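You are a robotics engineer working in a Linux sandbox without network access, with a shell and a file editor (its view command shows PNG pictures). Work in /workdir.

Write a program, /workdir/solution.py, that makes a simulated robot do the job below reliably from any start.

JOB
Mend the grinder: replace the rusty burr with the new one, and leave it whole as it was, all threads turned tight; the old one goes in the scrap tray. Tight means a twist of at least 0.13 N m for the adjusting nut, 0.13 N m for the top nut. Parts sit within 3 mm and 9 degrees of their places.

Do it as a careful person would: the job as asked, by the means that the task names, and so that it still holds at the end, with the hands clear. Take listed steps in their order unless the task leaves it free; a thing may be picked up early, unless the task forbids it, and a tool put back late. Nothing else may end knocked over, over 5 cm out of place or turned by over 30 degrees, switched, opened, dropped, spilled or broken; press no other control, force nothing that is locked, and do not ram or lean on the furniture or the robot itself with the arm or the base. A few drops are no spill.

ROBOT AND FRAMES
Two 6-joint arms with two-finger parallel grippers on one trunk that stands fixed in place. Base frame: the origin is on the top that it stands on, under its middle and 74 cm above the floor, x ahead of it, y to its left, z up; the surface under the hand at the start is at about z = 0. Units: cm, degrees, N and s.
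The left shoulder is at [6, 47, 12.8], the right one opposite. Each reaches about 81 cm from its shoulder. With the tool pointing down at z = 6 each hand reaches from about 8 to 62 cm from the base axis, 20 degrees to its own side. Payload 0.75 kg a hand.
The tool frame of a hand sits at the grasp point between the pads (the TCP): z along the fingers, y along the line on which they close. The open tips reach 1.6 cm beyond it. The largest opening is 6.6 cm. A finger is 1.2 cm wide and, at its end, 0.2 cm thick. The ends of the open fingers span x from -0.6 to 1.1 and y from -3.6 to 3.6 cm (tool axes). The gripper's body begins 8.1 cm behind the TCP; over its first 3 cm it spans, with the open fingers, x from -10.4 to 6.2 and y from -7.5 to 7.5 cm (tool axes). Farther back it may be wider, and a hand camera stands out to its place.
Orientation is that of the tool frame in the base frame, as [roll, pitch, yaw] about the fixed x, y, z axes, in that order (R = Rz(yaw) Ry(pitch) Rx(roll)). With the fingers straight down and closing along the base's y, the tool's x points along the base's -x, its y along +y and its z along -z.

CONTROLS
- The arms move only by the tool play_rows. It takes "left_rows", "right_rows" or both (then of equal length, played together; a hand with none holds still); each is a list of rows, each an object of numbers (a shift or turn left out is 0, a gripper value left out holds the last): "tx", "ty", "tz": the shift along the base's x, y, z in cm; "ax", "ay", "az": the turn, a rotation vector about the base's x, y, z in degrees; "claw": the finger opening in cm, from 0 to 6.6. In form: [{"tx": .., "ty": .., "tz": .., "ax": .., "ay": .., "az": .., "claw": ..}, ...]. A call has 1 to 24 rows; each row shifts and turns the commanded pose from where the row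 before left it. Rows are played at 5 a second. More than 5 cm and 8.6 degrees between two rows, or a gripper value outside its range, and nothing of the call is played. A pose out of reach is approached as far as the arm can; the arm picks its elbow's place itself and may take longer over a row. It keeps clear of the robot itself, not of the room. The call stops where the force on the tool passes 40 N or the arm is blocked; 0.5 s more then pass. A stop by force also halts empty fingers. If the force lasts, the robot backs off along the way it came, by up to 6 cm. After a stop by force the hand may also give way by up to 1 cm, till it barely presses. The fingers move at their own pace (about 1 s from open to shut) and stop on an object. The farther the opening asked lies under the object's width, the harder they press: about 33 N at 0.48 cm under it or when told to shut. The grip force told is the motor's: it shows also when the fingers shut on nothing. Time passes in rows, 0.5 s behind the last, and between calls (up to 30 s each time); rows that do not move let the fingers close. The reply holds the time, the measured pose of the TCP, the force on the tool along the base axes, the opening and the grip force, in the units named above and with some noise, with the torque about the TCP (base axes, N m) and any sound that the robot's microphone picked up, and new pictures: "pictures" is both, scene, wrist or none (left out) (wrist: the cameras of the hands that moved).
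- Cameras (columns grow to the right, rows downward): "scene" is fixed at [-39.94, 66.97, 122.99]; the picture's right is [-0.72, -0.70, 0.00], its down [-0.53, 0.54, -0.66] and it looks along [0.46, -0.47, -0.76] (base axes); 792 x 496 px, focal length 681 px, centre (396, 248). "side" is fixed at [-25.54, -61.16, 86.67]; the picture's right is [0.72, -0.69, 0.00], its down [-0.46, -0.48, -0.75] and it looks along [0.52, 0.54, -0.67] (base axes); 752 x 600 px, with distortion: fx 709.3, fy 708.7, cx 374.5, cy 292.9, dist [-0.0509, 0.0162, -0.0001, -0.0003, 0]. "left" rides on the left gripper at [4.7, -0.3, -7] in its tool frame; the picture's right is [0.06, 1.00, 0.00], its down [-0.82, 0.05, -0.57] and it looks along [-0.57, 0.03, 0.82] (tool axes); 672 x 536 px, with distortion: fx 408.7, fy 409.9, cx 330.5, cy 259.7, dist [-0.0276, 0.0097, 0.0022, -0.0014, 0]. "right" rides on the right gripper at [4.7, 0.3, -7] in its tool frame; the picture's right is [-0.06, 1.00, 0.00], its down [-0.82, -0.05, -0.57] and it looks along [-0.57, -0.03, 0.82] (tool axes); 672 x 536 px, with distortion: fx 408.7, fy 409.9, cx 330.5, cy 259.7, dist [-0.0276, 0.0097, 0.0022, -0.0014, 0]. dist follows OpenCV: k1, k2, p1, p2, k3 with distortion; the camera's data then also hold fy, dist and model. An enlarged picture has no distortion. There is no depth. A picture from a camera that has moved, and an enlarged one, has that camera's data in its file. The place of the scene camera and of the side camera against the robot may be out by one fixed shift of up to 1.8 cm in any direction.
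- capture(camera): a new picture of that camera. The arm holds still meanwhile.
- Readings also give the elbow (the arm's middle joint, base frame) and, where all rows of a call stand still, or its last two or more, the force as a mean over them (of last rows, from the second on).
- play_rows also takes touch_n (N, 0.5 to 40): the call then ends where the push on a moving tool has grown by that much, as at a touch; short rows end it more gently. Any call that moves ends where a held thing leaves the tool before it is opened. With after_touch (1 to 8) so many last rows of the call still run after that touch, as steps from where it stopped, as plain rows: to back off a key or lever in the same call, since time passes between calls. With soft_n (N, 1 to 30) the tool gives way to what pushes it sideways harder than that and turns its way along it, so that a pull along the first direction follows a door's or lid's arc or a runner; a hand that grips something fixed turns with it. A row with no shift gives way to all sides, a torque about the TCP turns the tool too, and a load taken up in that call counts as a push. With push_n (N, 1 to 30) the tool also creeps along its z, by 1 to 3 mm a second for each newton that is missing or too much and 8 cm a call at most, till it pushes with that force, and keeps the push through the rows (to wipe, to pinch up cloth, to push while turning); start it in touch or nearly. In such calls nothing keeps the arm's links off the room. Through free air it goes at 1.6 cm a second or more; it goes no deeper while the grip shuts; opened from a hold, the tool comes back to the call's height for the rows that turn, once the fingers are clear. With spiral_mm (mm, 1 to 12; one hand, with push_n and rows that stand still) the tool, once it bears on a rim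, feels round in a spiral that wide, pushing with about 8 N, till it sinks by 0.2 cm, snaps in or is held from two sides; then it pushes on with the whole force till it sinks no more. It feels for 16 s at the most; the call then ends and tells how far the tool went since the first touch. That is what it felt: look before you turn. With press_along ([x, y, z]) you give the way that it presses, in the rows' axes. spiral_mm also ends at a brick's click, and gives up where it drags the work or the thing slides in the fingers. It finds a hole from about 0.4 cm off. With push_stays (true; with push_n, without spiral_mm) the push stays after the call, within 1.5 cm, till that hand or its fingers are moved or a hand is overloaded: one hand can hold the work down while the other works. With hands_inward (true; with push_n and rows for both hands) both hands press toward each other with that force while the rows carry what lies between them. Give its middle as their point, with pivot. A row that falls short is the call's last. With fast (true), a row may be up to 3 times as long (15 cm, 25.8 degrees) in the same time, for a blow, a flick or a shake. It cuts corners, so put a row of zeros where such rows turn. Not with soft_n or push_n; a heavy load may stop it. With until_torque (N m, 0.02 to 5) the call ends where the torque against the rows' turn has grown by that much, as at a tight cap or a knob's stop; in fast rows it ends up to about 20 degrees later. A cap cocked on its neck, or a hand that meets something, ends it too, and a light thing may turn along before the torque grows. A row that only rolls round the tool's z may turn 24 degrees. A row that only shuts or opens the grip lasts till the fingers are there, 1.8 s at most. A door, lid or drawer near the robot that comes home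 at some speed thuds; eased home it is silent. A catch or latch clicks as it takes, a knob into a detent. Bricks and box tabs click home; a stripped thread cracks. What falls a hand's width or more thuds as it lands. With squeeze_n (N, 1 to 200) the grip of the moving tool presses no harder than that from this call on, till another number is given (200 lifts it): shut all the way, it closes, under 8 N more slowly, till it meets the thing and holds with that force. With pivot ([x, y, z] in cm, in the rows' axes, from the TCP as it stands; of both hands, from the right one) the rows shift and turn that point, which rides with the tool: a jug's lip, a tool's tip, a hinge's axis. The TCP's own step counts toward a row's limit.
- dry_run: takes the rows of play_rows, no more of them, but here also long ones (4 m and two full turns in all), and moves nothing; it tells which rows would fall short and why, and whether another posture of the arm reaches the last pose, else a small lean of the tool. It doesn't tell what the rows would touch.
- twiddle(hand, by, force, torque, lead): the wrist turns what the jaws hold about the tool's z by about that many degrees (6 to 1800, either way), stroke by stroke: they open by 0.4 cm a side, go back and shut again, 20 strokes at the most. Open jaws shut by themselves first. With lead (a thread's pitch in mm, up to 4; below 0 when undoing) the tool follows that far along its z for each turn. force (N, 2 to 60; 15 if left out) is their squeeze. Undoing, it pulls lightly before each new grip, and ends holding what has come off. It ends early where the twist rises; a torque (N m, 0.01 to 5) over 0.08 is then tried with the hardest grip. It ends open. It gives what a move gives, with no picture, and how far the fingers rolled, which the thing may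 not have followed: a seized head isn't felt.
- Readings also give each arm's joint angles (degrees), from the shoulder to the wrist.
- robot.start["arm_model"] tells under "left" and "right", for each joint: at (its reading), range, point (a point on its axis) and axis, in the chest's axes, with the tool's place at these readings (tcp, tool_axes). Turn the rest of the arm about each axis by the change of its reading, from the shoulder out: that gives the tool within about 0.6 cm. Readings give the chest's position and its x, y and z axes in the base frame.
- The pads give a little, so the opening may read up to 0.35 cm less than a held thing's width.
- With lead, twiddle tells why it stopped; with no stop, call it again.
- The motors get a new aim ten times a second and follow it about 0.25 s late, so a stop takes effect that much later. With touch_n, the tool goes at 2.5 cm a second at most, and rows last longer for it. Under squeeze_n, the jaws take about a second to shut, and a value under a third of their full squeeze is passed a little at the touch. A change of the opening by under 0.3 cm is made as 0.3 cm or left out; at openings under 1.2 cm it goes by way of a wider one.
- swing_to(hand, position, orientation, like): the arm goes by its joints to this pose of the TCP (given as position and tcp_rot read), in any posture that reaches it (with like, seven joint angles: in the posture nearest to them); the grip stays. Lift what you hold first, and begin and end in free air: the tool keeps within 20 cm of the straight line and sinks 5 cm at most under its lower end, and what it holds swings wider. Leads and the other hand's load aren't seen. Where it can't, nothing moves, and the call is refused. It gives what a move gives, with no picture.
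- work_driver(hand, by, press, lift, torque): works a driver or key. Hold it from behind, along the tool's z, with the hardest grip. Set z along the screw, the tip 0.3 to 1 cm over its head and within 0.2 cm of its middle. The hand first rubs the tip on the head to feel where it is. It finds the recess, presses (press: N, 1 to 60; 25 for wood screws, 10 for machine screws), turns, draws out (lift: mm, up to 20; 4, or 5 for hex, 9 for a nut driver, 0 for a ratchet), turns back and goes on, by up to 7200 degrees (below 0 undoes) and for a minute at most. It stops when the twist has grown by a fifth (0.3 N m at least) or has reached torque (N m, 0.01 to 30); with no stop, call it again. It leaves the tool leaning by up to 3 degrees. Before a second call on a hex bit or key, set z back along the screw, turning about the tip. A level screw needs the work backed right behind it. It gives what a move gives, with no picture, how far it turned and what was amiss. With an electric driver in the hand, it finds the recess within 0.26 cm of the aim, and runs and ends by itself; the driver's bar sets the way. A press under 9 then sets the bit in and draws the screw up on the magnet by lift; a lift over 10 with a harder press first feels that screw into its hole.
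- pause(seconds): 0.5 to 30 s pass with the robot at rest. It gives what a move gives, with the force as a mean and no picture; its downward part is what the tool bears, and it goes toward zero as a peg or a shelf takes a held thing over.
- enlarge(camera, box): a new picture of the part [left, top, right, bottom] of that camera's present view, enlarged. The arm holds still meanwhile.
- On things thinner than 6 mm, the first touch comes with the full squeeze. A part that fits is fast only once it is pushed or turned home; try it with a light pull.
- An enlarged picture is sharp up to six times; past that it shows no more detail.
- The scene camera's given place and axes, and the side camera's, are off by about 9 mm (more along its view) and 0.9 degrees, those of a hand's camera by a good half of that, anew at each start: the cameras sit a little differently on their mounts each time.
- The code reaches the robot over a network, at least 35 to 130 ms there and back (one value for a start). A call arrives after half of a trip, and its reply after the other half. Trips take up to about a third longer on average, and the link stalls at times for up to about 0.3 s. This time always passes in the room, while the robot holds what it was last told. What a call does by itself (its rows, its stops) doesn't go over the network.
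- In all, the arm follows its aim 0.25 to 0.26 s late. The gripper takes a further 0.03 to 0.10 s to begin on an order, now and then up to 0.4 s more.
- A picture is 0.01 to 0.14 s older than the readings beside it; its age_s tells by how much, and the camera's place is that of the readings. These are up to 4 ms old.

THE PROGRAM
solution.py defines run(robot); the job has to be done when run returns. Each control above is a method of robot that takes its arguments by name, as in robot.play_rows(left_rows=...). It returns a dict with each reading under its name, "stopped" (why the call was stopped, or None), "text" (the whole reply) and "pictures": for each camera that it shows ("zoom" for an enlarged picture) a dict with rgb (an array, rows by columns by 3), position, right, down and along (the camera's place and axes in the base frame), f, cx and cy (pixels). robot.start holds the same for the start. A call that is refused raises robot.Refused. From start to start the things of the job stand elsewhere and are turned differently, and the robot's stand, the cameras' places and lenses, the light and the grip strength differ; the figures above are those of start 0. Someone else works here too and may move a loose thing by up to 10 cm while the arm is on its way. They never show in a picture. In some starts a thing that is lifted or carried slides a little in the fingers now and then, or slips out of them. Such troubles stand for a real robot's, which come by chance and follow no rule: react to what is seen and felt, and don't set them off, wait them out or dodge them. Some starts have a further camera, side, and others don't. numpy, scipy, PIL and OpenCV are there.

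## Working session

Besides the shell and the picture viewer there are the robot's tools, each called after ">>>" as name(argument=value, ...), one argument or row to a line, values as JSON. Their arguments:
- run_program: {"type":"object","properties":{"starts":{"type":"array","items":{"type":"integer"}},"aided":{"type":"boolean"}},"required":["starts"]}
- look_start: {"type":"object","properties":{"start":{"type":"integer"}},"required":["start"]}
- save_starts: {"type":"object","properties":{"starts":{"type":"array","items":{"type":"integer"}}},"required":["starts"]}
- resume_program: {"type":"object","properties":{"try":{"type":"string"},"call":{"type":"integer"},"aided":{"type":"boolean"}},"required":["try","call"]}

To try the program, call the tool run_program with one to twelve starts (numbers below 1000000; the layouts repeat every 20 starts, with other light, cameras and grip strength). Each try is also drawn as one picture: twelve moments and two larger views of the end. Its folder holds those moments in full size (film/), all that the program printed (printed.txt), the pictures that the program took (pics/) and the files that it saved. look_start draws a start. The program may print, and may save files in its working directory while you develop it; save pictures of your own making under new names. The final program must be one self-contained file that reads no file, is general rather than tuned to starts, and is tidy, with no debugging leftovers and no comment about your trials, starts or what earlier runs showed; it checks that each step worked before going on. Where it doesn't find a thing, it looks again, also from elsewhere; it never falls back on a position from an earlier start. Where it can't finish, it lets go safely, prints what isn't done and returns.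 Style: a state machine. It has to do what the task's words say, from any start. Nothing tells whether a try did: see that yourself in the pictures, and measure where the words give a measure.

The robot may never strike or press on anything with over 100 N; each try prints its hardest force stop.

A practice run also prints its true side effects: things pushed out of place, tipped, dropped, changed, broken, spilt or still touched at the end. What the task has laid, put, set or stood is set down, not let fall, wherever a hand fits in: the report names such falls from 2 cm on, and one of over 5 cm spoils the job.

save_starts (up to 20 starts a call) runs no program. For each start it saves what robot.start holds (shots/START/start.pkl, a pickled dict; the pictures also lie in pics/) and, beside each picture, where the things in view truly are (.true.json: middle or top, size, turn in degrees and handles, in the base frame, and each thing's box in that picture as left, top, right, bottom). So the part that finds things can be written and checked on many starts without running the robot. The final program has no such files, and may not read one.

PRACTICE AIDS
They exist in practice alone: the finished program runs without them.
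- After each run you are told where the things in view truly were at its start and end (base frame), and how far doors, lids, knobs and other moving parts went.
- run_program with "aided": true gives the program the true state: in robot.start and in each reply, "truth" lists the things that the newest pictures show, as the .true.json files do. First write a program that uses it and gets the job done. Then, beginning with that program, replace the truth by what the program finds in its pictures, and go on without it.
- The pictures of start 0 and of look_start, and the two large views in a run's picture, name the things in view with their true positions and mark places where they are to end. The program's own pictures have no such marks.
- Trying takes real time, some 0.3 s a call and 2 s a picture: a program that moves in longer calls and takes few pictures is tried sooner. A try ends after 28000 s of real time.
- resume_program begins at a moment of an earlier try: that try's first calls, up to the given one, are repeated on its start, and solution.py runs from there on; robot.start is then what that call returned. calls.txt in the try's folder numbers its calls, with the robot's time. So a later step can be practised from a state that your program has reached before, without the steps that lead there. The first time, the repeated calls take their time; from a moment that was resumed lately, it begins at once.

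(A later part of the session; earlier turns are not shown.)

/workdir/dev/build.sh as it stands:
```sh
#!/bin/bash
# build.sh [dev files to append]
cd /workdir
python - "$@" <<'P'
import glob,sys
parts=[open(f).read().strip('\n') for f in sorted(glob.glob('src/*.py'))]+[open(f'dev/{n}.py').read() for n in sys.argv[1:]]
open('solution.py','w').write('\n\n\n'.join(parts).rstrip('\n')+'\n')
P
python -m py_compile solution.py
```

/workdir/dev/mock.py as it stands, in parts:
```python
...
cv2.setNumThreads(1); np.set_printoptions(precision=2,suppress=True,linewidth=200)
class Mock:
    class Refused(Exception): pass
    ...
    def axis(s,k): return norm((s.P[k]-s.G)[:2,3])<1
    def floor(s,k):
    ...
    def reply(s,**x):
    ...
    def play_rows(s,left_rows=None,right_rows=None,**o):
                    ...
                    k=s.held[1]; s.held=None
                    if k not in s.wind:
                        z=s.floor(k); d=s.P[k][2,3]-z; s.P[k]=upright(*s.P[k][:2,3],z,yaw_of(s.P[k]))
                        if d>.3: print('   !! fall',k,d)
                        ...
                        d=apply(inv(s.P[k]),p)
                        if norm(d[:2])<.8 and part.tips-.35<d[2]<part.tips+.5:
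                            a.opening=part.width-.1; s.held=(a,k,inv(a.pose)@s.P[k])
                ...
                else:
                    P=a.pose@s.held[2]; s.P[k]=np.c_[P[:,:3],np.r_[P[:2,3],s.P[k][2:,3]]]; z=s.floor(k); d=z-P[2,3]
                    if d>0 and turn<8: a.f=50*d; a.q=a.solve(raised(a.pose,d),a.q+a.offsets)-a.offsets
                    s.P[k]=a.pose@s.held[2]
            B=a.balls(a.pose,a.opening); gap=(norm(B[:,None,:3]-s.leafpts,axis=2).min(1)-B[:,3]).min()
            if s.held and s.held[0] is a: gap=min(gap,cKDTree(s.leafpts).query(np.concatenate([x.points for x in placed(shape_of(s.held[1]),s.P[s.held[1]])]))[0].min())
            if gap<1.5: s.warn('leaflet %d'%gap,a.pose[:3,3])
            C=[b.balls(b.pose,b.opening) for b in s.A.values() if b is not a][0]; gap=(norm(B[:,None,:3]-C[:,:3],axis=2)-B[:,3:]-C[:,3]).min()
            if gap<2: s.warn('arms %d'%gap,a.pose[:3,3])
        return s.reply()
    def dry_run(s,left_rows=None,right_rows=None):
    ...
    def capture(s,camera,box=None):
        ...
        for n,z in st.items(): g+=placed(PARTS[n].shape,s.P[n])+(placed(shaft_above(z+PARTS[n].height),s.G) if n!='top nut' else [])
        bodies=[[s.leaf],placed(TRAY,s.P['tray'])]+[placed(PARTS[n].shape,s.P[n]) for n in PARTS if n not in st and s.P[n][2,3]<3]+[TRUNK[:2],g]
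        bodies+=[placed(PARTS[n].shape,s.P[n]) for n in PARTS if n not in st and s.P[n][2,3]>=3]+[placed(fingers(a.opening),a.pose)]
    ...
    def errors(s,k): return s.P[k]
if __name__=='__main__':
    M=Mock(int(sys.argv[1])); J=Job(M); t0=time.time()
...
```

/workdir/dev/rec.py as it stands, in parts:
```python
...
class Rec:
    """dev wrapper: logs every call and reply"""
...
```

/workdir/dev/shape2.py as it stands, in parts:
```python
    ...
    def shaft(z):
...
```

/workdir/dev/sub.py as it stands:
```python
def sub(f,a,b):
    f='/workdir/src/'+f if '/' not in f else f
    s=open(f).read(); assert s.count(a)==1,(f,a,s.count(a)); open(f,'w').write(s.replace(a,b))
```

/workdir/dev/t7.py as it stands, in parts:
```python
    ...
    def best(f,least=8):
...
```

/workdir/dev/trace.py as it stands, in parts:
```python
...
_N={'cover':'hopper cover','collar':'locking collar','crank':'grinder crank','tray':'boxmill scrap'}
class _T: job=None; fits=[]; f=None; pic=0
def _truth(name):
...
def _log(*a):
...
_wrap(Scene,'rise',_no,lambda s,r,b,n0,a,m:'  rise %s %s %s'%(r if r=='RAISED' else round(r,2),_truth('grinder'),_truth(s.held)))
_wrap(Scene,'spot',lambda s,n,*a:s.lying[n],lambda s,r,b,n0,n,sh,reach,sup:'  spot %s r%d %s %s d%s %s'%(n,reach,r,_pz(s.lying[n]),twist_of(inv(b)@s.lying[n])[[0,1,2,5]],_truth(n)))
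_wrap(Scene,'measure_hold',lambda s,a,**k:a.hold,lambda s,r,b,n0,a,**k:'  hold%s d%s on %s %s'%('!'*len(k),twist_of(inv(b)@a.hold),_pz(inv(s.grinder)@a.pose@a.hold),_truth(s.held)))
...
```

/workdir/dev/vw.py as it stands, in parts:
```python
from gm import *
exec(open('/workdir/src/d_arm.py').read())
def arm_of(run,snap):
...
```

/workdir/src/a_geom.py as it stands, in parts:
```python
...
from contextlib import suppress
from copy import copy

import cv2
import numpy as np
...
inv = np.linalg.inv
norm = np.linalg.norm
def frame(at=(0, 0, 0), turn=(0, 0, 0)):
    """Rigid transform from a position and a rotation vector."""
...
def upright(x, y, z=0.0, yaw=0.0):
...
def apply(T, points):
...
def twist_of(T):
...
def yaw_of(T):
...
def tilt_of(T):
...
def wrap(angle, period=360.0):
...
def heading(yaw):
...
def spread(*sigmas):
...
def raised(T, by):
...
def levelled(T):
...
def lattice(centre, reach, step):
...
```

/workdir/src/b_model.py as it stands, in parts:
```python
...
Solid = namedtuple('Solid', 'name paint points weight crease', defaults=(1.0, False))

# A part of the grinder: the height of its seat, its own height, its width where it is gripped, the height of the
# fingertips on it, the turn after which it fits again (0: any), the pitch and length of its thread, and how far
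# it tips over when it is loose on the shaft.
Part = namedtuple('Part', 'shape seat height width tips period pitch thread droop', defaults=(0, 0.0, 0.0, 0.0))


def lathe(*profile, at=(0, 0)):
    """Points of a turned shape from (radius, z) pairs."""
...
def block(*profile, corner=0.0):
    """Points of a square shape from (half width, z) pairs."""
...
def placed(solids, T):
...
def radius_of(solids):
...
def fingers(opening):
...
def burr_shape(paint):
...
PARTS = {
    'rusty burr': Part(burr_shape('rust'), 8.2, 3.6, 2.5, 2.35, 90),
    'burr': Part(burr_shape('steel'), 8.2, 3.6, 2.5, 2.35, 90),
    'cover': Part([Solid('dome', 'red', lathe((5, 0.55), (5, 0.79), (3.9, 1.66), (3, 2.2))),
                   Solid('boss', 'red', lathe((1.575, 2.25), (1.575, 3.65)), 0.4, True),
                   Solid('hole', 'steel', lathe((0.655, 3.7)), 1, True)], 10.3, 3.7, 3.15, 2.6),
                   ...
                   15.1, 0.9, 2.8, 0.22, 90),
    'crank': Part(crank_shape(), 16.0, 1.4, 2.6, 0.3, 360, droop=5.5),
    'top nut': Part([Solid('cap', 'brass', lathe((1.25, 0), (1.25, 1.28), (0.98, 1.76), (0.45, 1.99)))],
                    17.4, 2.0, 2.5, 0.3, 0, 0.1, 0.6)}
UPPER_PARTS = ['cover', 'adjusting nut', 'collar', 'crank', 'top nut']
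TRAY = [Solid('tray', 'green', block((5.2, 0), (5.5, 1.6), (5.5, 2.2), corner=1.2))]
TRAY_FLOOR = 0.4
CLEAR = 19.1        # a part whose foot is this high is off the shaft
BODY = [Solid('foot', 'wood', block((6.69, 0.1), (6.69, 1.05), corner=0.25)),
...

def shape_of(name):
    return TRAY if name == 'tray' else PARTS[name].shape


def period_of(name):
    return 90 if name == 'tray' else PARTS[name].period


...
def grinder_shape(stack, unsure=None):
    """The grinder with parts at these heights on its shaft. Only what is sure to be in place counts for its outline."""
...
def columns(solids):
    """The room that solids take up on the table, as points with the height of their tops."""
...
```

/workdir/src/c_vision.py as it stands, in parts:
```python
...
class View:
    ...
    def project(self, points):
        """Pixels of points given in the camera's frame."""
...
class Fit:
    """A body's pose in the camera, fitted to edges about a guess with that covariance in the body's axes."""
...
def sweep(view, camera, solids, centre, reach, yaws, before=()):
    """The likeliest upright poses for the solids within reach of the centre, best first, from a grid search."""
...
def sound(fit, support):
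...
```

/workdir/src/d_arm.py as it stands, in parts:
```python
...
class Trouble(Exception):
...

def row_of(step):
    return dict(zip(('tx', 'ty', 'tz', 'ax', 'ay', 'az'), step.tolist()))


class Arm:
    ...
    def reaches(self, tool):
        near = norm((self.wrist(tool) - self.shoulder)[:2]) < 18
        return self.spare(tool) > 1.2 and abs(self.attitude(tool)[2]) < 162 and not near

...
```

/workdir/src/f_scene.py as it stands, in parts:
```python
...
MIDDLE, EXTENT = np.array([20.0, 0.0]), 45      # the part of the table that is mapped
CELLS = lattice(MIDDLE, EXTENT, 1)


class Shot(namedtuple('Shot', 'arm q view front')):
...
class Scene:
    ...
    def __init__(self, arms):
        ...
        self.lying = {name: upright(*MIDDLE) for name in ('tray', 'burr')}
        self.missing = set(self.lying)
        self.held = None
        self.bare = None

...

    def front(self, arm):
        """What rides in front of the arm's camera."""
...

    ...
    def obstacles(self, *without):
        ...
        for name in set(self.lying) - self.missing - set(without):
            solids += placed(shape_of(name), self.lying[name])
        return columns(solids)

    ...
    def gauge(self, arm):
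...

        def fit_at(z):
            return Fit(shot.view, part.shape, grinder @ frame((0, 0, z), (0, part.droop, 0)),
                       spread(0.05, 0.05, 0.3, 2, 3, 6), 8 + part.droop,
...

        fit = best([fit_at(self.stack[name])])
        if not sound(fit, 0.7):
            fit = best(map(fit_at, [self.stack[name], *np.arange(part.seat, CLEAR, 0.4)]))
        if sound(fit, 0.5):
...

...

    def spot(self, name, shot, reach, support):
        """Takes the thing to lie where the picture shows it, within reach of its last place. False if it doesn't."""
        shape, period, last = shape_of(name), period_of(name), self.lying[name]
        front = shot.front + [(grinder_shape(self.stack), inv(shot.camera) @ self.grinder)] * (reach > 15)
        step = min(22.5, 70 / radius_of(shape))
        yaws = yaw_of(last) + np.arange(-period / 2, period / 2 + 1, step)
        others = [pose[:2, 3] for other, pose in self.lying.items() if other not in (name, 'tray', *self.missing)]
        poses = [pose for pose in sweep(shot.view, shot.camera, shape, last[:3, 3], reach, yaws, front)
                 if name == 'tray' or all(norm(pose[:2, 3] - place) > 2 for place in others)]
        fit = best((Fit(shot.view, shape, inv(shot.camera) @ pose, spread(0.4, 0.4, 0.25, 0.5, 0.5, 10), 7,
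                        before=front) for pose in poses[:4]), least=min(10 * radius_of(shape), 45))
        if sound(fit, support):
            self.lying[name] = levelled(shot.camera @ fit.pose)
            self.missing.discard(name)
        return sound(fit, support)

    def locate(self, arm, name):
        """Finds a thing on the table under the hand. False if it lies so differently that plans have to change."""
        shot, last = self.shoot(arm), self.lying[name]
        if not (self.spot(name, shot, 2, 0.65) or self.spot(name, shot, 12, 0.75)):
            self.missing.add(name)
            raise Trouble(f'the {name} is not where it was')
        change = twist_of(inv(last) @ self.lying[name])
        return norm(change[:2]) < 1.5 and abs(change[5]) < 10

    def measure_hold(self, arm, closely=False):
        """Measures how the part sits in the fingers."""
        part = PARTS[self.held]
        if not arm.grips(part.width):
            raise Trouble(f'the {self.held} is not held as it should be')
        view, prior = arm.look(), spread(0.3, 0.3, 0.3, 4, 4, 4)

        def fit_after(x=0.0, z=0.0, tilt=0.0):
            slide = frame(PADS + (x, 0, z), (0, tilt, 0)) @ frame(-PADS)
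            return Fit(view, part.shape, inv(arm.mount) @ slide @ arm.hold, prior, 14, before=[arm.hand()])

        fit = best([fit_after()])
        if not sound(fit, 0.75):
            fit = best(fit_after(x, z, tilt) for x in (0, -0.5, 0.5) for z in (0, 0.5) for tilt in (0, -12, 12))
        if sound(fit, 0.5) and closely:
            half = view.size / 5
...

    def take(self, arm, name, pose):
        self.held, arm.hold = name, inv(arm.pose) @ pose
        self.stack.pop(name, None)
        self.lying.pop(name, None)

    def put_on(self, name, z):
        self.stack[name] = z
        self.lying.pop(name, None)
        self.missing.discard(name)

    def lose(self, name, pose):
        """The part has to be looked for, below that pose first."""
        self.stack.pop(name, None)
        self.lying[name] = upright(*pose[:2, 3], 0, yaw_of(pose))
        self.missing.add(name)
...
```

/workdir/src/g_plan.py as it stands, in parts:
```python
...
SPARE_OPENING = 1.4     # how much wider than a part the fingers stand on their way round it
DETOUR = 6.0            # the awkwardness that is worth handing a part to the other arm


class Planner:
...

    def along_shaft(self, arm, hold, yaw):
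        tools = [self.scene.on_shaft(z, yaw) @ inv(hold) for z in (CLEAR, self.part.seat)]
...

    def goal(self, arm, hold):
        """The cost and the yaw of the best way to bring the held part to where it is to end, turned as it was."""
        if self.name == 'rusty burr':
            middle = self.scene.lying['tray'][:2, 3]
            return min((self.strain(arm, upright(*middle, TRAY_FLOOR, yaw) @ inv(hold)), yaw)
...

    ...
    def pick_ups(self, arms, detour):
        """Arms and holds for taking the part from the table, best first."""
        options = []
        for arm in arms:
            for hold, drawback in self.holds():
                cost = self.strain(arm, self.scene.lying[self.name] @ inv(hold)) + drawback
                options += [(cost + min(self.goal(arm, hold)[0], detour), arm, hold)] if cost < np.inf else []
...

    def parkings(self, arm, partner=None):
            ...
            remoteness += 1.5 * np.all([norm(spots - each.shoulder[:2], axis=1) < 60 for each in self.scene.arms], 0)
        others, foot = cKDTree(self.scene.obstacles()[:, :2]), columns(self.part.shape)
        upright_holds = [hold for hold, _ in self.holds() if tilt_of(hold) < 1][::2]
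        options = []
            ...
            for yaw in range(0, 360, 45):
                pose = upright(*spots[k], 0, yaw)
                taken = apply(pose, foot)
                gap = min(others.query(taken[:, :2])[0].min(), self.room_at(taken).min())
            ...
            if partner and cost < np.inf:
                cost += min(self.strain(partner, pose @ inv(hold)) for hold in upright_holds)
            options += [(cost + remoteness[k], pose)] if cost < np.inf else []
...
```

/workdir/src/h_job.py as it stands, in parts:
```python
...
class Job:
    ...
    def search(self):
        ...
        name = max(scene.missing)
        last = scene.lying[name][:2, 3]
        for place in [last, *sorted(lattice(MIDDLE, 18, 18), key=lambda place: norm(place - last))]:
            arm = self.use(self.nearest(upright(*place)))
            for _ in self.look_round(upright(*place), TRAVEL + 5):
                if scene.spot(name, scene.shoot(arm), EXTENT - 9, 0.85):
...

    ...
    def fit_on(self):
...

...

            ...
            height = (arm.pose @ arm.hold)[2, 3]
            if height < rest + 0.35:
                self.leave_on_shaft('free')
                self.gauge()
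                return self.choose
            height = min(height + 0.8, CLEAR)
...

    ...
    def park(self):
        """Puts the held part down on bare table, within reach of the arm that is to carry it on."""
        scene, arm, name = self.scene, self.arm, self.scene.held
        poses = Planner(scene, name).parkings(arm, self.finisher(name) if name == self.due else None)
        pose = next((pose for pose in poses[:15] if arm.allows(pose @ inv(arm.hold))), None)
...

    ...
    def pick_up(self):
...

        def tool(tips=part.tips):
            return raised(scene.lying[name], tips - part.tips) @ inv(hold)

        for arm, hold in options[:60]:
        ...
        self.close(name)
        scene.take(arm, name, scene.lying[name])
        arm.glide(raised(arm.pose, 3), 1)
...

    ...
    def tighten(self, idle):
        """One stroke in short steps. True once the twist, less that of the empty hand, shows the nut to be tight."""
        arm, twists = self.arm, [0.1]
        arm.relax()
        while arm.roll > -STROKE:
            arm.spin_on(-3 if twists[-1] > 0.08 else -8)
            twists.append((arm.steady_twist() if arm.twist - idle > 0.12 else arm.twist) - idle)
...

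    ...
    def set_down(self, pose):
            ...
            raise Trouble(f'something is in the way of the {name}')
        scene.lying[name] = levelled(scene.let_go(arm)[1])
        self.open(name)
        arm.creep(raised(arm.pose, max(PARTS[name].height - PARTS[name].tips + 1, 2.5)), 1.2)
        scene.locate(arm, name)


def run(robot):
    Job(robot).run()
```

```bash
cd /workdir && cp -r src dev/src_023 && python - <<'E'
import sys; sys.path.insert(0,'dev')
from sub import sub
# ---- model
sub('b_model.py','''# A part of the grinder: the height of its seat, its own height, its width where it is gripped, the height of the
# fingertips on it, the turn after which it fits again (0: any), the pitch and length of its thread, and how far
# it tips over when it is loose on the shaft.
Part = namedtuple('Part', 'shape seat height width tips period pitch thread droop', defaults=(0, 0.0, 0.0, 0.0))
''','''
class Part(NamedTuple):
    """A part of the grinder."""
    shape: list
    seat: float             # the height of its foot on the shaft
    height: float
    width: float            # where it is gripped
    tips: float             # the height of the fingertips on it
    period: int = 0         # the turn after which it fits again; 0 if it fits at any
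    pitch: float = 0.0
    thread: float = 0.0     # the length of its thread
    droop: float = 0.0      # how far it tips while it is loose on the shaft
    drag: float = 0.0       # how far the nut above it drags it round
    rolls: tuple = ()       # the angles about its x axis at which it can come to lie after a fall
    handle: tuple = ()      # the point by which it is taken then
''')
sub('a_geom.py','from copy import copy\n','from copy import copy\nfrom typing import NamedTuple\n')
sub('b_model.py','''    'rusty burr': Part(burr_shape('rust'), 8.2, 3.6, 2.5, 2.35, 90),
    'burr': Part(burr_shape('steel'), 8.2, 3.6, 2.5, 2.35, 90),''','''    'rusty burr': Part(burr_shape('rust'), 8.2, 3.6, 2.5, 2.35, 90, rolls=(98,), handle=(0, 0, 2.9)),
    'burr': Part(burr_shape('steel'), 8.2, 3.6, 2.5, 2.35, 90, rolls=(98,), handle=(0, 0, 2.9)),''')
sub('b_model.py','''0.3, 360, droop=5.5),
    'top nut': Part([Solid('cap', 'brass', lathe((1.25, 0), (1.25, 1.28), (0.98, 1.76), (0.45, 1.99)))],
                    17.4, 2.0, 2.5, 0.3, 0, 0.1, 0.6)}''','''0.3, 360, droop=5.5, drag=4.5,
                  rolls=(90, -90), handle=(8.5, 0, 2.7)),
    'top nut': Part([Solid('hole', 'black', lathe((0.35, -0.01)), 1, True),
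                     Solid('cap', 'brass', lathe((1.25, 0), (1.25, 1.28), (0.98, 1.76), (0.45, 1.99)))],
                    17.4, 2.0, 2.5, 0.3, 0, 0.1, 0.6, rolls=(90, 180), handle=(0, 0, 0.8))}''')
sub('b_model.py','''TRAY = [Solid('tray', 'green', block((5.2, 0), (5.5, 1.6), (5.5, 2.2), corner=1.2))]
''','''TRAY = [Solid('tray', 'green', block((5.2, 0), (5.5, 1.6), (5.5, 2.2), corner=1.2))]
THINGS = {**PARTS, 'tray': Part(TRAY, 0, 2.2, 11, 0, 90)}
''')
sub('b_model.py','''def shape_of(name):
    return TRAY if name == 'tray' else PARTS[name].shape


def period_of(name):
    return 90 if name == 'tray' else PARTS[name].period
''','''def grounded(solids, pose):
    """The pose, raised or lowered till the solids touch the table."""
    return raised(pose, -min(solid.points[:, 2].min() for solid in placed(solids, pose)))


def rolled(name, roll):
    """The pose of a thing that lies on the table, rolled over by that angle."""
    thing = THINGS[name]
    return grounded(thing.shape, frame(turn=(roll, 0, 0)) @ upright(0, 0, -thing.height / 2)) if roll else np.eye(4)


def shape_of(name, roll=0):
    """The solids of a thing that lies like that, lowest first."""
    return sorted(placed(THINGS[name].shape, rolled(name, roll)), key=lambda solid: solid.points[:, 2].max().round(3))
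''')
# ---- arm
sub('d_arm.py','''        return self.spare(tool) > 1.2 and abs(self.attitude(tool)[2]) < 162 and not near''','''        return tool[2, 2] < -0.6 and self.spare(tool) > 1.2 and abs(self.attitude(tool)[2]) < 162 and not near''')
sub('d_arm.py','''def row_of(step):''','''def crosswise(hold):
    """Whether a part that is held like that lies across the fingers."""
    return hold[2, 2] > -0.8


def row_of(step):''')
# ---- scene
sub('f_scene.py','''        self.missing = set(self.lying)
''','''        self.missing = set(self.lying)
        self.rolls = {}     # for things that may have fallen over: the angle at which they seem to lie
''')
sub('f_scene.py','''    def front(self, arm):''','''    def pose_of(self, name):
        return self.lying[name] @ rolled(name, self.rolls.get(name, 0))

    def front(self, arm):''')
sub('f_scene.py','''            solids += placed(shape_of(name), self.lying[name])''','''            solids += placed(shape_of(name), self.pose_of(name))''')
sub('f_scene.py','''        def fit_at(z):
            return Fit(shot.view, part.shape, grinder @ frame((0, 0, z), (0, part.droop, 0)),''','''        def fit_at(z, yaw=0):
            return Fit(shot.view, part.shape, grinder @ upright(0, 0, z, yaw) @ frame(turn=(0, part.droop, 0)),''')
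sub('f_scene.py','''        fit = best([fit_at(self.stack[name])])
        if not sound(fit, 0.7):
            fit = best(map(fit_at, [self.stack[name], *np.arange(part.seat, CLEAR, 0.4)]))''','''        fits = [fit_at(self.stack[name], yaw) for yaw in {0, part.drag}]
        if not sound(best(fits), 0.7):
            fits += map(fit_at, np.arange(part.seat, CLEAR, 0.4))
        fit = best(fits)''')
s=open('src/f_scene.py').read()
a=s.index("    def spot(self"); b=s.index("    def take(self")
s=s[:a]+'''    def spot(self, name, shot, reach, support):
        """Takes the thing to lie where the picture shows it, within reach of its last place. False if it doesn't."""
        thing, last = THINGS[name], self.lying[name]
        size = radius_of(thing.shape)
        front = shot.front + [(grinder_shape(self.stack), inv(shot.camera) @ self.grinder)] * (reach > 15)
        others = [pose[:2, 3] for other, pose in self.lying.items() if other not in (name, 'tray', *self.missing)]
        fits = {}
        for roll in [0, *thing.rolls * (name in self.rolls)]:
            shape, period = shape_of(name, roll), 360 if roll % 180 else thing.period
            yaws = yaw_of(last) + np.arange(-period / 2, period / 2 + 1, min(22.5, 70 / size))
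            poses = [pose for pose in sweep(shot.view, shot.camera, shape, last[:3, 3], reach, yaws, front)
                     if name == 'tray' or all(norm(pose[:2, 3] - place) > 2 for place in others)]
            for pose in [last] * (name not in self.missing) + poses[:4]:
                fits[Fit(shot.view, shape, inv(shot.camera) @ pose, LYING, 10, before=front)] = roll
        fit = best(fits, least=min(10 * size, 45))
        if sound(fit, support):
            self.lying[name] = levelled(shot.camera @ fit.pose)
            self.missing.discard(name)
            if name in self.rolls:
                self.rolls[name] = fits[fit]
        return sound(fit, support)

    def locate(self, arm, name):
        """Finds a thing on the table under the hand. False if it lies so differently that plans have to change."""
        shot, last = self.shoot(arm), self.pose_of(name)
        if not (self.spot(name, shot, 2, 0.58) or self.spot(name, shot, 12, 0.72)):
            self.missing.add(name)
            raise Trouble(f'the {name} is not where it was')
        change = twist_of(inv(last) @ self.pose_of(name))
        return norm(change[:3]) < 1.5 and norm(change[3:]) < 10

    def measure_hold(self, arm, closely=False):
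        """Measures how the part sits in the fingers."""
        part = PARTS[self.held]
        if not arm.grips(part.width):
            raise Trouble(f'the {self.held} is not held as it should be')
        if crosswise(arm.hold):
            return
        view, axes = arm.look(), np.kron(np.eye(2), arm.hold[:3, :3])
        prior = axes.T @ spread(0.3, 0.3, 0.3, 1.5, 4, 4) @ axes

        def fit_after(x=0.0, z=0.0, tilt=0.0):
            slide = frame(PADS + (x, 0, z), (0, tilt, 0)) @ frame(-PADS)
            return Fit(view, part.shape, inv(arm.mount) @ slide @ arm.hold, prior, 14, before=[arm.hand()])

        fit = best([fit_after()])
        if not sound(fit, 0.75):
            slid = best(fit_after(x, z, tilt) for x in (0, -0.5, 0.5) for z in (0, 0.5) for tilt in (0, -12, 12))
            fit = slid if fit is None or sound(slid, fit.support + 0.15) else fit
        if sound(fit, 0.5) and closely:
            half = view.size / 5
            middle = np.clip(view.project(apply(fit.pose, (0, 0, 0.7 * part.height))), half, view.size - half)
            fit = best([Fit(arm.look([*(middle - half), *(middle + half)]), part.shape, fit.pose,
                            inv(inv(prior) + 0.3 * fit.information), 8, before=[arm.hand()])])
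        if sound(fit, 0.5):
            arm.hold = arm.mount @ fit.pose

'''+s[b:]
open('src/f_scene.py','w').write(s)
sub('f_scene.py','''CELLS = lattice(MIDDLE, EXTENT, 1)
''','''CELLS = lattice(MIDDLE, EXTENT, 1)
LYING = spread(0.4, 0.4, 0.25, 0.5, 0.5, 10)    # how far a thing on the table may be from a guess of its pose
''')
sub('f_scene.py','''        self.stack.pop(name, None)
        self.lying.pop(name, None)

    def put_on(self, name, z):
        self.stack[name] = z
        self.lying.pop(name, None)
        self.missing.discard(name)

    def lose(self, name, pose):
        """The part has to be looked for, below that pose first."""
        self.stack.pop(name, None)
''','''        self.forget(name)

    def put_on(self, name, z):
        self.forget(name)
        self.stack[name] = z

    def lose(self, name, pose):
        """The part has to be looked for, below that pose first."""
        self.forget(name)
''')
sub('f_scene.py','''    def take(self, arm, name, pose):''','''    def forget(self, name):
        for record in (self.stack, self.lying, self.rolls):
            record.pop(name, None)
        self.missing.discard(name)

    def take(self, arm, name, pose):''')
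# ---- planner
sub('g_plan.py','''DETOUR = 6.0            # the awkwardness that is worth handing a part to the other arm
''','''DETOUR = 6.0            # the awkwardness that is worth handing a part to the other arm
LEAN_BACK = 42.0        # the farthest that the hand leans, camera down, close over the table
''')
sub('g_plan.py','''    def along_shaft(self''','''    def righting_holds(self, roll):
        """Holds on a part that has fallen over. The farther the hand leans to take it, the more it can tip it up."""
        for face in (90, -90):
            for lean in (30, 20, 10, 0, -15):
                yield inv(pointing_down(self.part.handle, face, abs(roll) - lean) @ frame(-PADS)), (30 - lean) / 3

    def along_shaft(self''')
sub('g_plan.py','''        if self.name == 'rusty burr':
            middle = self.scene.lying['tray'][:2, 3]''','''        if crosswise(hold):
            return np.inf, 0
        if self.name == 'rusty burr':
            middle = self.scene.lying['tray'][:2, 3]''')
sub('g_plan.py','''        options = []
        for arm in arms:
            for hold, drawback in self.holds():
                cost = self.strain(arm, self.scene.lying[self.name] @ inv(hold)) + drawback''','''        options, pose, roll = [], self.scene.pose_of(self.name), self.scene.rolls.get(self.name)
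        for arm in arms:
            for hold, drawback in self.righting_holds(roll) if roll else self.holds():
                cost = self.strain(arm, pose @ inv(hold)) + drawback''')
sub('g_plan.py','''        others, foot = cKDTree(self.scene.obstacles()[:, :2]), columns(self.part.shape)
''','''        stance = np.eye(4)
        if crosswise(arm.hold):
            stance = grounded(self.part.shape, pointing_down((0, 0, 0), 0, LEAN_BACK) @ arm.hold)
        others, foot = cKDTree(self.scene.obstacles()[:, :2]), columns(self.part.shape)
''')
sub('g_plan.py','''                pose = upright(*spots[k], 0, yaw)
''','''                pose = upright(*spots[k], 0, yaw) @ stance
''')
sub('g_plan.py','''self.strain(partner, pose @ inv(hold)) for hold in upright_holds)''','''self.strain(partner, upright(*pose[:2, 3], 0, yaw_of(pose)) @ inv(hold))
                            for hold in upright_holds)''')
# ---- job
sub('h_job.py','''        last = scene.lying[name][:2, 3]
''','''        last, scene.rolls[name] = scene.lying[name][:2, 3], 0
''')
sub('h_job.py','''self.look_round(upright(*place), TRAVEL + 5):''','''self.look_round(upright(*place), TRAVEL + 5, first=self.troubles):''')
sub('h_job.py','''            if height < rest + 0.35:
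''','''            if height < rest + 0.35:
                if PARTS[name].drag:
                    arm.spin(wrap(yaw_of(scene.grinder) + PARTS[name].drag - yaw_of(arm.pose @ arm.hold)))
''')
sub('h_job.py','''        def tool(tips=part.tips):
            return raised(scene.lying[name], tips - part.tips) @ inv(hold)
''','''        def tool(tips=part.tips):
            return raised(scene.pose_of(name), tips - part.tips) @ inv(hold)
''')
sub('h_job.py','''        scene.take(arm, name, scene.lying[name])''','''        scene.take(arm, name, scene.pose_of(name))''')
sub('h_job.py','''        """Puts the held part down on bare table, within reach of the arm that is to carry it on."""''','''        """Puts the held part down on bare table, within reach of the arm that is to carry it on.

        A part that has been picked up from its side is put down so nearly upright that it settles on its foot."""''')
sub('h_job.py','''        scene.lying[name] = levelled(scene.let_go(arm)[1])
        self.open(name)
        arm.creep(raised(arm.pose, max(PARTS[name].height - PARTS[name].tips + 1, 2.5)), 1.2)
        scene.locate(arm, name)
''','''        scene.lying[name] = levelled(scene.let_go(arm)[1])
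        self.open(name)
        arm.creep(raised(arm.pose, max(PARTS[name].height - PARTS[name].tips + 1, 2.5)), 1.2)
        if pose[2, 2] > 0.999:
            scene.locate(arm, name)
        else:
            scene.lose(name, pose)
            self.troubles += 1
''')
sub('h_job.py','''        arm, twists = self.arm, [0.1]
        arm.relax()
        while arm.roll > -STROKE:
            arm.spin_on(-3 if twists[-1] > 0.08 else -8)''','''        arm, twists = self.arm, [0.1]
        arm.spin(0, sink=0.3 + PARTS[self.scene.top].pitch)
        while arm.roll > -STROKE:
            arm.spin_on(-3 if max(twists[-3:]) > 0.08 else -8)''')
E
bash dev/build.sh; cat dev/ms.sh; grep -n "period_of" src/*.py; bash dev/ms.sh 0 8
```

```text
cd /workdir; for s in "$@"; do echo "$s: $(grep -h "^park\|^pick_up.* burr\|^scrap" v/mock/$s.txt | sed -E 's/^(..)[a-z_]* +(.)[a-z]* +(...)[a-z ]*t=.*\[ *(-?[0-9]+)[.0-9]* +(-?[0-9]+).*tilt (.*)/\1\2:\3(\4,\5)\6/' | head -12 | tr '\n' ' ')"; grep -h "Trouble\|!!\|Error\|Not done" v/mock/$s.txt | head -3 | cut -c1-100; grep -c END v/mock/$s.txt | grep 0; done
0: pal:top(2,17)0 pal:cra(10,23)0 pal:col(2,25)0 pal:adj(16,31)0 pal:cov(28,-5)0 pal:rus(30,3)0 pir:rus(30,3)0 scr:rus(14,-13)0 pil:bur(11,-3)0 
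   !! leaflet 1 [30.4   3.84  5.24] t=480
   !! leaflet 0 [30.44  3.77  4.13] t=485
8: par:top(14,-13)0 par:cra(34,-33)0 par:col(4,-13)0 par:adj(20,-26)0 par:cov(16,-2)4 scr:rus(34,-19)4 pir:bur(24,-15)4 
```

```bash
cd /workdir && python - <<'E'
import sys; sys.path.insert(0,'dev')
from sub import sub
f='/workdir/dev/mock.py'
sub(f,"""                    if k not in s.wind:
                        z=s.floor(k)""","""                    if s.P[k][2,2]<.99:
                        t=np.degrees(np.arccos(s.P[k][2,2])); r=0 if t<45 else abs(PARTS[k].rolls[0]); print('   tipped',k,round(t),'tool tilt',round(tilt_of(a.pose)))
                        s.P[k]=upright(*s.P[k][:2,3],0,yaw_of(s.P[k]))@rolled(k,r)
                    elif k not in s.wind:
                        z=s.floor(k)""")
sub(f,"""                        if norm(d[:2])<.8 and part.tips-.35<d[2]<part.tips+.5:""","""                        if norm(apply(a.pose,PADS)-apply(s.P[k],part.handle))<.4 if s.P[k][2,2]<.5 else norm(d[:2])<.8 and part.tips-.35<d[2]<part.tips+.5:""")
sub(f,"""z=s.floor(k); d=z-P[2,3]
""","""z=s.floor(k); d=z-P[2,3]
                    if P[2,2]<.99: d=(grounded(part.shape,P)-P)[2,3]
                    if k in DROPS and a.pose[2,3]>24 and not s.axis(k):
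                        while True:
                            xy=s.G[:2,3]+s.rng.normal(0,14,2)
                            if xy[0]>0 and norm(xy-s.G[:2,3])>18 and norm(xy)>14 and xy[0]<38 and all(norm(xy-p[:2,3])>13 for p in s.P.values()): break
                        s.P[k]=upright(*xy,0,s.rng.uniform(0,360))@rolled(k,DROPS.pop(k)); s.held=None; a.opening=0; print('   dropped',k,xy)
                        return s.reply(stopped='left the tool')
""")
sub(f,"[placed(PARTS[n].shape,s.P[n]) for n in PARTS if n not in st and s.P[n][2,3]<3]","[sorted(placed(PARTS[n].shape,s.P[n]),key=lambda x:x.points[:,2].max().round(3)) for n in PARTS if n not in st and s.P[n][2,3]<3]")
sub(f,"class Mock:","DROPS=eval(os.environ.get('DROPS','{}'))\nclass Mock:")
E
export DROPS="{'top nut':180,'crank':-90,'burr':98,'rusty burr':98}"; (python dev/mock.py 4 > v/m4.txt 2>&1 &); DROPS="{'top nut':90,'crank':90,'burr':98}" python dev/mock.py 8 > v/m8.txt 2>&1; sleep 20; grep -v "^unscrew\|^lift_off\|^screw_on\|^recover\|^take_stock" v/m4.txt | cut -c1-110; grep "tipped\|dropped\|Trouble\|END\|!!\|Error\|search" v/m8.txt | cut -c1-110
```

```text
survey    left  top nut       t=  47 cpu=42.3 [21.3 10.9 17.4] roll 77 tilt 0
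   dropped top nut [ 32.16 -18.75]
park      left  top nut       t= 159 cpu= 0.5 [ 32.16 -18.75   1.99] roll 5 tilt 0
Trouble: the left arm did not get through (left the tool).
search    left  crank         t= 181 cpu=16.3 [21.3 10.9 16. ] roll 77 tilt 0
   dropped crank [35.4  24.33]
park      left  crank         t= 204 cpu= 0.5 [34.77 24.64  1.3 ] roll -85 tilt 0
Trouble: the left arm did not get through (left the tool).
search    left  collar        t= 227 cpu=60.7 [21.3 10.9 15.1] roll -0 tilt 0
park      left  collar        t= 261 cpu= 1.6 [ 2.09 13.8   0.  ] roll 51 tilt 0
park      left  adjusting nut t= 406 cpu= 1.1 [24.22 29.92  0.  ] roll -1 tilt 0
park      left  cover         t= 453 cpu= 0.7 [10.13 25.83  0.  ] roll -11 tilt 0
   dropped rusty burr [32.47 44.87]
park      left  rusty burr    t= 492 cpu= 1.0 [31.78 46.51  1.74] roll 7 tilt 2
Trouble: the left arm did not get through (left the tool).
search    left  None          t= 549 cpu=203.2  roll 76 tilt 0
   !! leaflet 0 [33.29 43.12  8.19] t=558
   !! leaflet -1 [33.18 43.11  2.52] t=560
pick_up   left  rusty burr    t= 565 cpu= 3.1 [31.8  46.55  4.78] roll -34 tilt 30
   !! leaflet 1 [33.22 43.14  8.25] t=567
   tipped rusty burr 26 tool tilt 42
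park      left  rusty burr    t= 583 cpu= 6.0 [27.58 -4.07  0.  ] roll 97 tilt 42
search    right None          t= 593 cpu=19.9  roll -73 tilt 2
pick_up   right rusty burr    t= 605 cpu= 7.5 [27.58 -4.08  3.  ] roll 0 tilt 0
scrap     right rusty burr    t= 622 cpu= 1.0 [ 16.84 -16.13   0.4 ] roll -8 tilt 0
pick_up   left  burr          t= 641 cpu= 4.4 [ 9.1  -4.19  3.01] roll 16 tilt 0
   dropped burr [ 24.3  -30.74]
fit_on    left  burr          t= 643 cpu= 0.1 [ 25.8  -31.7    1.74] roll 16 tilt 6
Trouble: the left arm did not get through (left the tool).
search    right None          t= 664 cpu=53.5  roll -73 tilt 0
pick_up   right burr          t= 680 cpu= 3.0 [ 25.8  -31.7    4.73] roll 58 tilt 30
   tipped burr 26 tool tilt 42
park      right burr          t= 698 cpu= 7.8 [29.71 -2.64  0.  ] roll -62 tilt 42
search    right None          t= 702 cpu=17.1  roll 3 tilt 1
pick_up   left  burr          t= 719 cpu= 4.3 [29.7  -2.62  3.  ] roll 4 tilt 0
fit_on    left  burr          t= 753 cpu= 0.8 [21.3 10.9  8.2] roll -10 tilt 0
pick_up   left  cover         t= 767 cpu= 1.8 [10.12 25.85  3.03] roll -11 tilt 0
fit_on    left  cover         t= 798 cpu= 0.8 [21.3 10.9 10.3] roll 5 tilt 0
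pick_up   left  adjusting nut t= 812 cpu= 1.1 [24.21 29.93  3.03] roll -0 tilt 0
fit_on    left  adjusting nut t= 831 cpu= 0.7 [21.3 10.9 15.1] roll 5 tilt 0
pick_up   left  collar        t=1006 cpu= 3.2 [ 2.09 13.81  3.02] roll 51 tilt 0
fit_on    left  collar        t=1025 cpu= 0.7 [21.3 10.9 15.1] roll 5 tilt 0
pick_up   left  crank         t=1038 cpu= 2.5 [34.77 24.65  4.31] roll 19 tilt 10
   tipped crank 38 tool tilt 42
park      left  crank         t=1055 cpu= 4.9 [ 7.19 22.47  0.  ] roll 119 tilt 42
   dropped top nut [ 9.07 18.13]
Trouble: the right arm did not get through (left the tool).
search    right crank         t= 179 cpu=16.4 [34.5 -3.6 16. ] roll 79 tilt 13
   dropped crank [ 22.42 -38.11]
Trouble: the right arm did not get through (left the tool).
search    right collar        t= 263 cpu=264.4 [34.5 -3.6 15.1] roll -73 tilt 0
   dropped burr [30.17 14.15]
Trouble: the right arm did not get through (left the tool).
search    right None          t= 565 cpu=17.4  roll 4 tilt 0
   tipped burr 26 tool tilt 42
search    left  None          t= 607 cpu=22.8  roll -76 tilt 1
   tipped crank 18 tool tilt 42
search    right collar        t= 982 cpu=33.9 [34.5 -3.6 15.1] roll 85 tilt 1
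   tipped top nut 17 tool tilt 42
search    right crank         t=1077 cpu=10.1 [34.5 -3.6 16. ] roll 4 tilt 0
END calls 1213 pics 192 sim 1249 real 501 troubles 6 {'adjusting nut': -17, 'top nut': -16}
```

```bash
cd /workdir && cat > dev/e_drop.py <<'E'
# ---- dev experiment: drop parts on purpose and practise standing them up
class DropJob(Job):
    def __init__(s,robot):
        super().__init__(robot); s.rng=np.random.default_rng(int(abs(robot.start['left_position'][0])*1000+abs(robot.start['right_position'][1])*100))
        s.drops={'burr':2,'top nut':3,'crank':3}; s.ex='burr'; s.fails=0; s.headed=False
    @property
    def due(s): return s.ex
    def next(s):
        s.ex={'burr':'top nut','top nut':'crank','crank':None}[s.ex]; s.fails=0; s.troubles=0; _log('## next',s.ex)
        return s.choose
    def choose(s):
        sc=s.scene
        if s.ex is None: return s.finish
        if s.troubles>9:
            _log('## FAILED',s.ex,_truth(s.ex))
            if sc.held: return None
            sc.forget(s.ex); return s.next()
        if sc.missing or sc.held or s.ex in sc.stack: return super().choose()
        return s.pick_up
    def search(s):
        sc=s.scene; name=max(sc.missing)
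        if sc.bare is None or name=='tray' or s.troubles==0: return super().search()
        last,sc.rolls[name]=sc.lying[name][:2,3],0; _log('== search',name)
        arm=s.use(s.nearest(upright(*last)))
        for _ in s.look_round(upright(*last),TRAVEL+5,first=s.troubles):
            if sc.spot(name,sc.shoot(arm),EXTENT-9,0.85): _log('   roll',sc.rolls[name]); return s.choose
        _log('## NOT FOUND',name,_truth(name))
        for r in s.robot.log[::-1][:12]:
            t=[t for t in r[3].get('truth') or [] if t['name']==_N.get(name,name)]
            if t:
                at=t[0]['centre'][:2]; arm=s.use(s.nearest(upright(*at)))
                if norm(at-sc.grinder[:2,3])>20:
                    for _ in s.look_round(upright(*at),12): sc.spot(name,sc.shoot(arm),EXTENT-9,2)
                break
        s.troubles=10; return s.choose
    def carry(s):
        sc=s.scene; name=sc.held; arm=s.use(next(a for a in s.arms if a.hold is not None))
        head=crosswise(arm.hold) and name=='top nut' and not s.headed and arm.hold[2,2]<0
        if crosswise(arm.hold) and not head: return s.park
        if not head and not s.drops[name]:
            s.park(); _log('## OK',name,_truth(name)); return s.next()
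        s.headed|=head; s.drops[name]-=not head
        pl=Planner(sc,name); spots=lattice(MIDDLE,EXTENT,2); d=norm(spots-arm.shoulder[:2],axis=1)
        room=np.minimum(cKDTree(sc.obstacles()[:,:2]).query(spots)[0],pl.room_at(spots))-.3*np.abs(d-33)-99*(spots[:,0]<8)
        at=spots[room.argmax()]; out=arm.outward(at)
        for _ in range(30):
            lean=s.rng.uniform(58,70); a=s.rng.uniform(-25,25)
            roll=s.rng.choice([-90,90,60,-60,120,-120]) if name=='crank' else 160*s.rng.choice([-1,1]) if head else 0
            T=arm.posed((*at,s.rng.uniform(9,13)),np.r_[lean*heading(-90+a),roll])
            if arm.allows(T): break
        arm.travel(T); name,pose=sc.let_go(arm); arm.grip(6.6); arm.glide(raised(arm.posed(T[:3,3],np.r_[0,-20,roll]),8)); sc.lose(name,pose); s.troubles=1
        _log('## dropped',name,at,'tilt %.0f'%np.degrees(np.arccos(pose[2,2])))
        return s.choose
def run(robot):
    _T.f=open('log.txt','w'); _T.job=DropJob(Rec(robot)); _T.job.run()
E
python - <<'E'
import sys; sys.path.insert(0,'dev')
from sub import sub
sub('/workdir/dev/trace.py',"'  spot %s r%d %s %s d%s %s'%(n,reach,r,","'  spot %s r%d %s roll %s %s d%s %s'%(n,reach,r,s.rolls.get(n),")
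E
bash dev/build.sh rec trace e_drop && cat > dev/t11.py <<'E'
# run the drop experiment against the mock
import sys; sys.argv=['x','4']; src=open('/workdir/dev/mock.py').read(); exec(src[:src.index("if __name__")])
import os; os.chdir('/tmp')
for f in('rec','trace','e_drop'): exec(open(f'/workdir/dev/{f}.py').read())
M=Mock(4); run(M)
E
timeout 500 python dev/t11.py 2>&1 | cut -c1-120 | tail -30; grep "##" /tmp/log.txt
```

```text
  85   72 ## dropped burr [12. 28.] tilt 60
 143  136 ## dropped burr [12. 28.] tilt 67
 442  417 ## FAILED burr 
 442  417 ## next top nut
 524  539 ## dropped top nut [12. 28.] tilt 68
 550  567 ## dropped top nut [12. 28.] tilt 144
 610  635 ## dropped top nut [12. 28.] tilt 66
```

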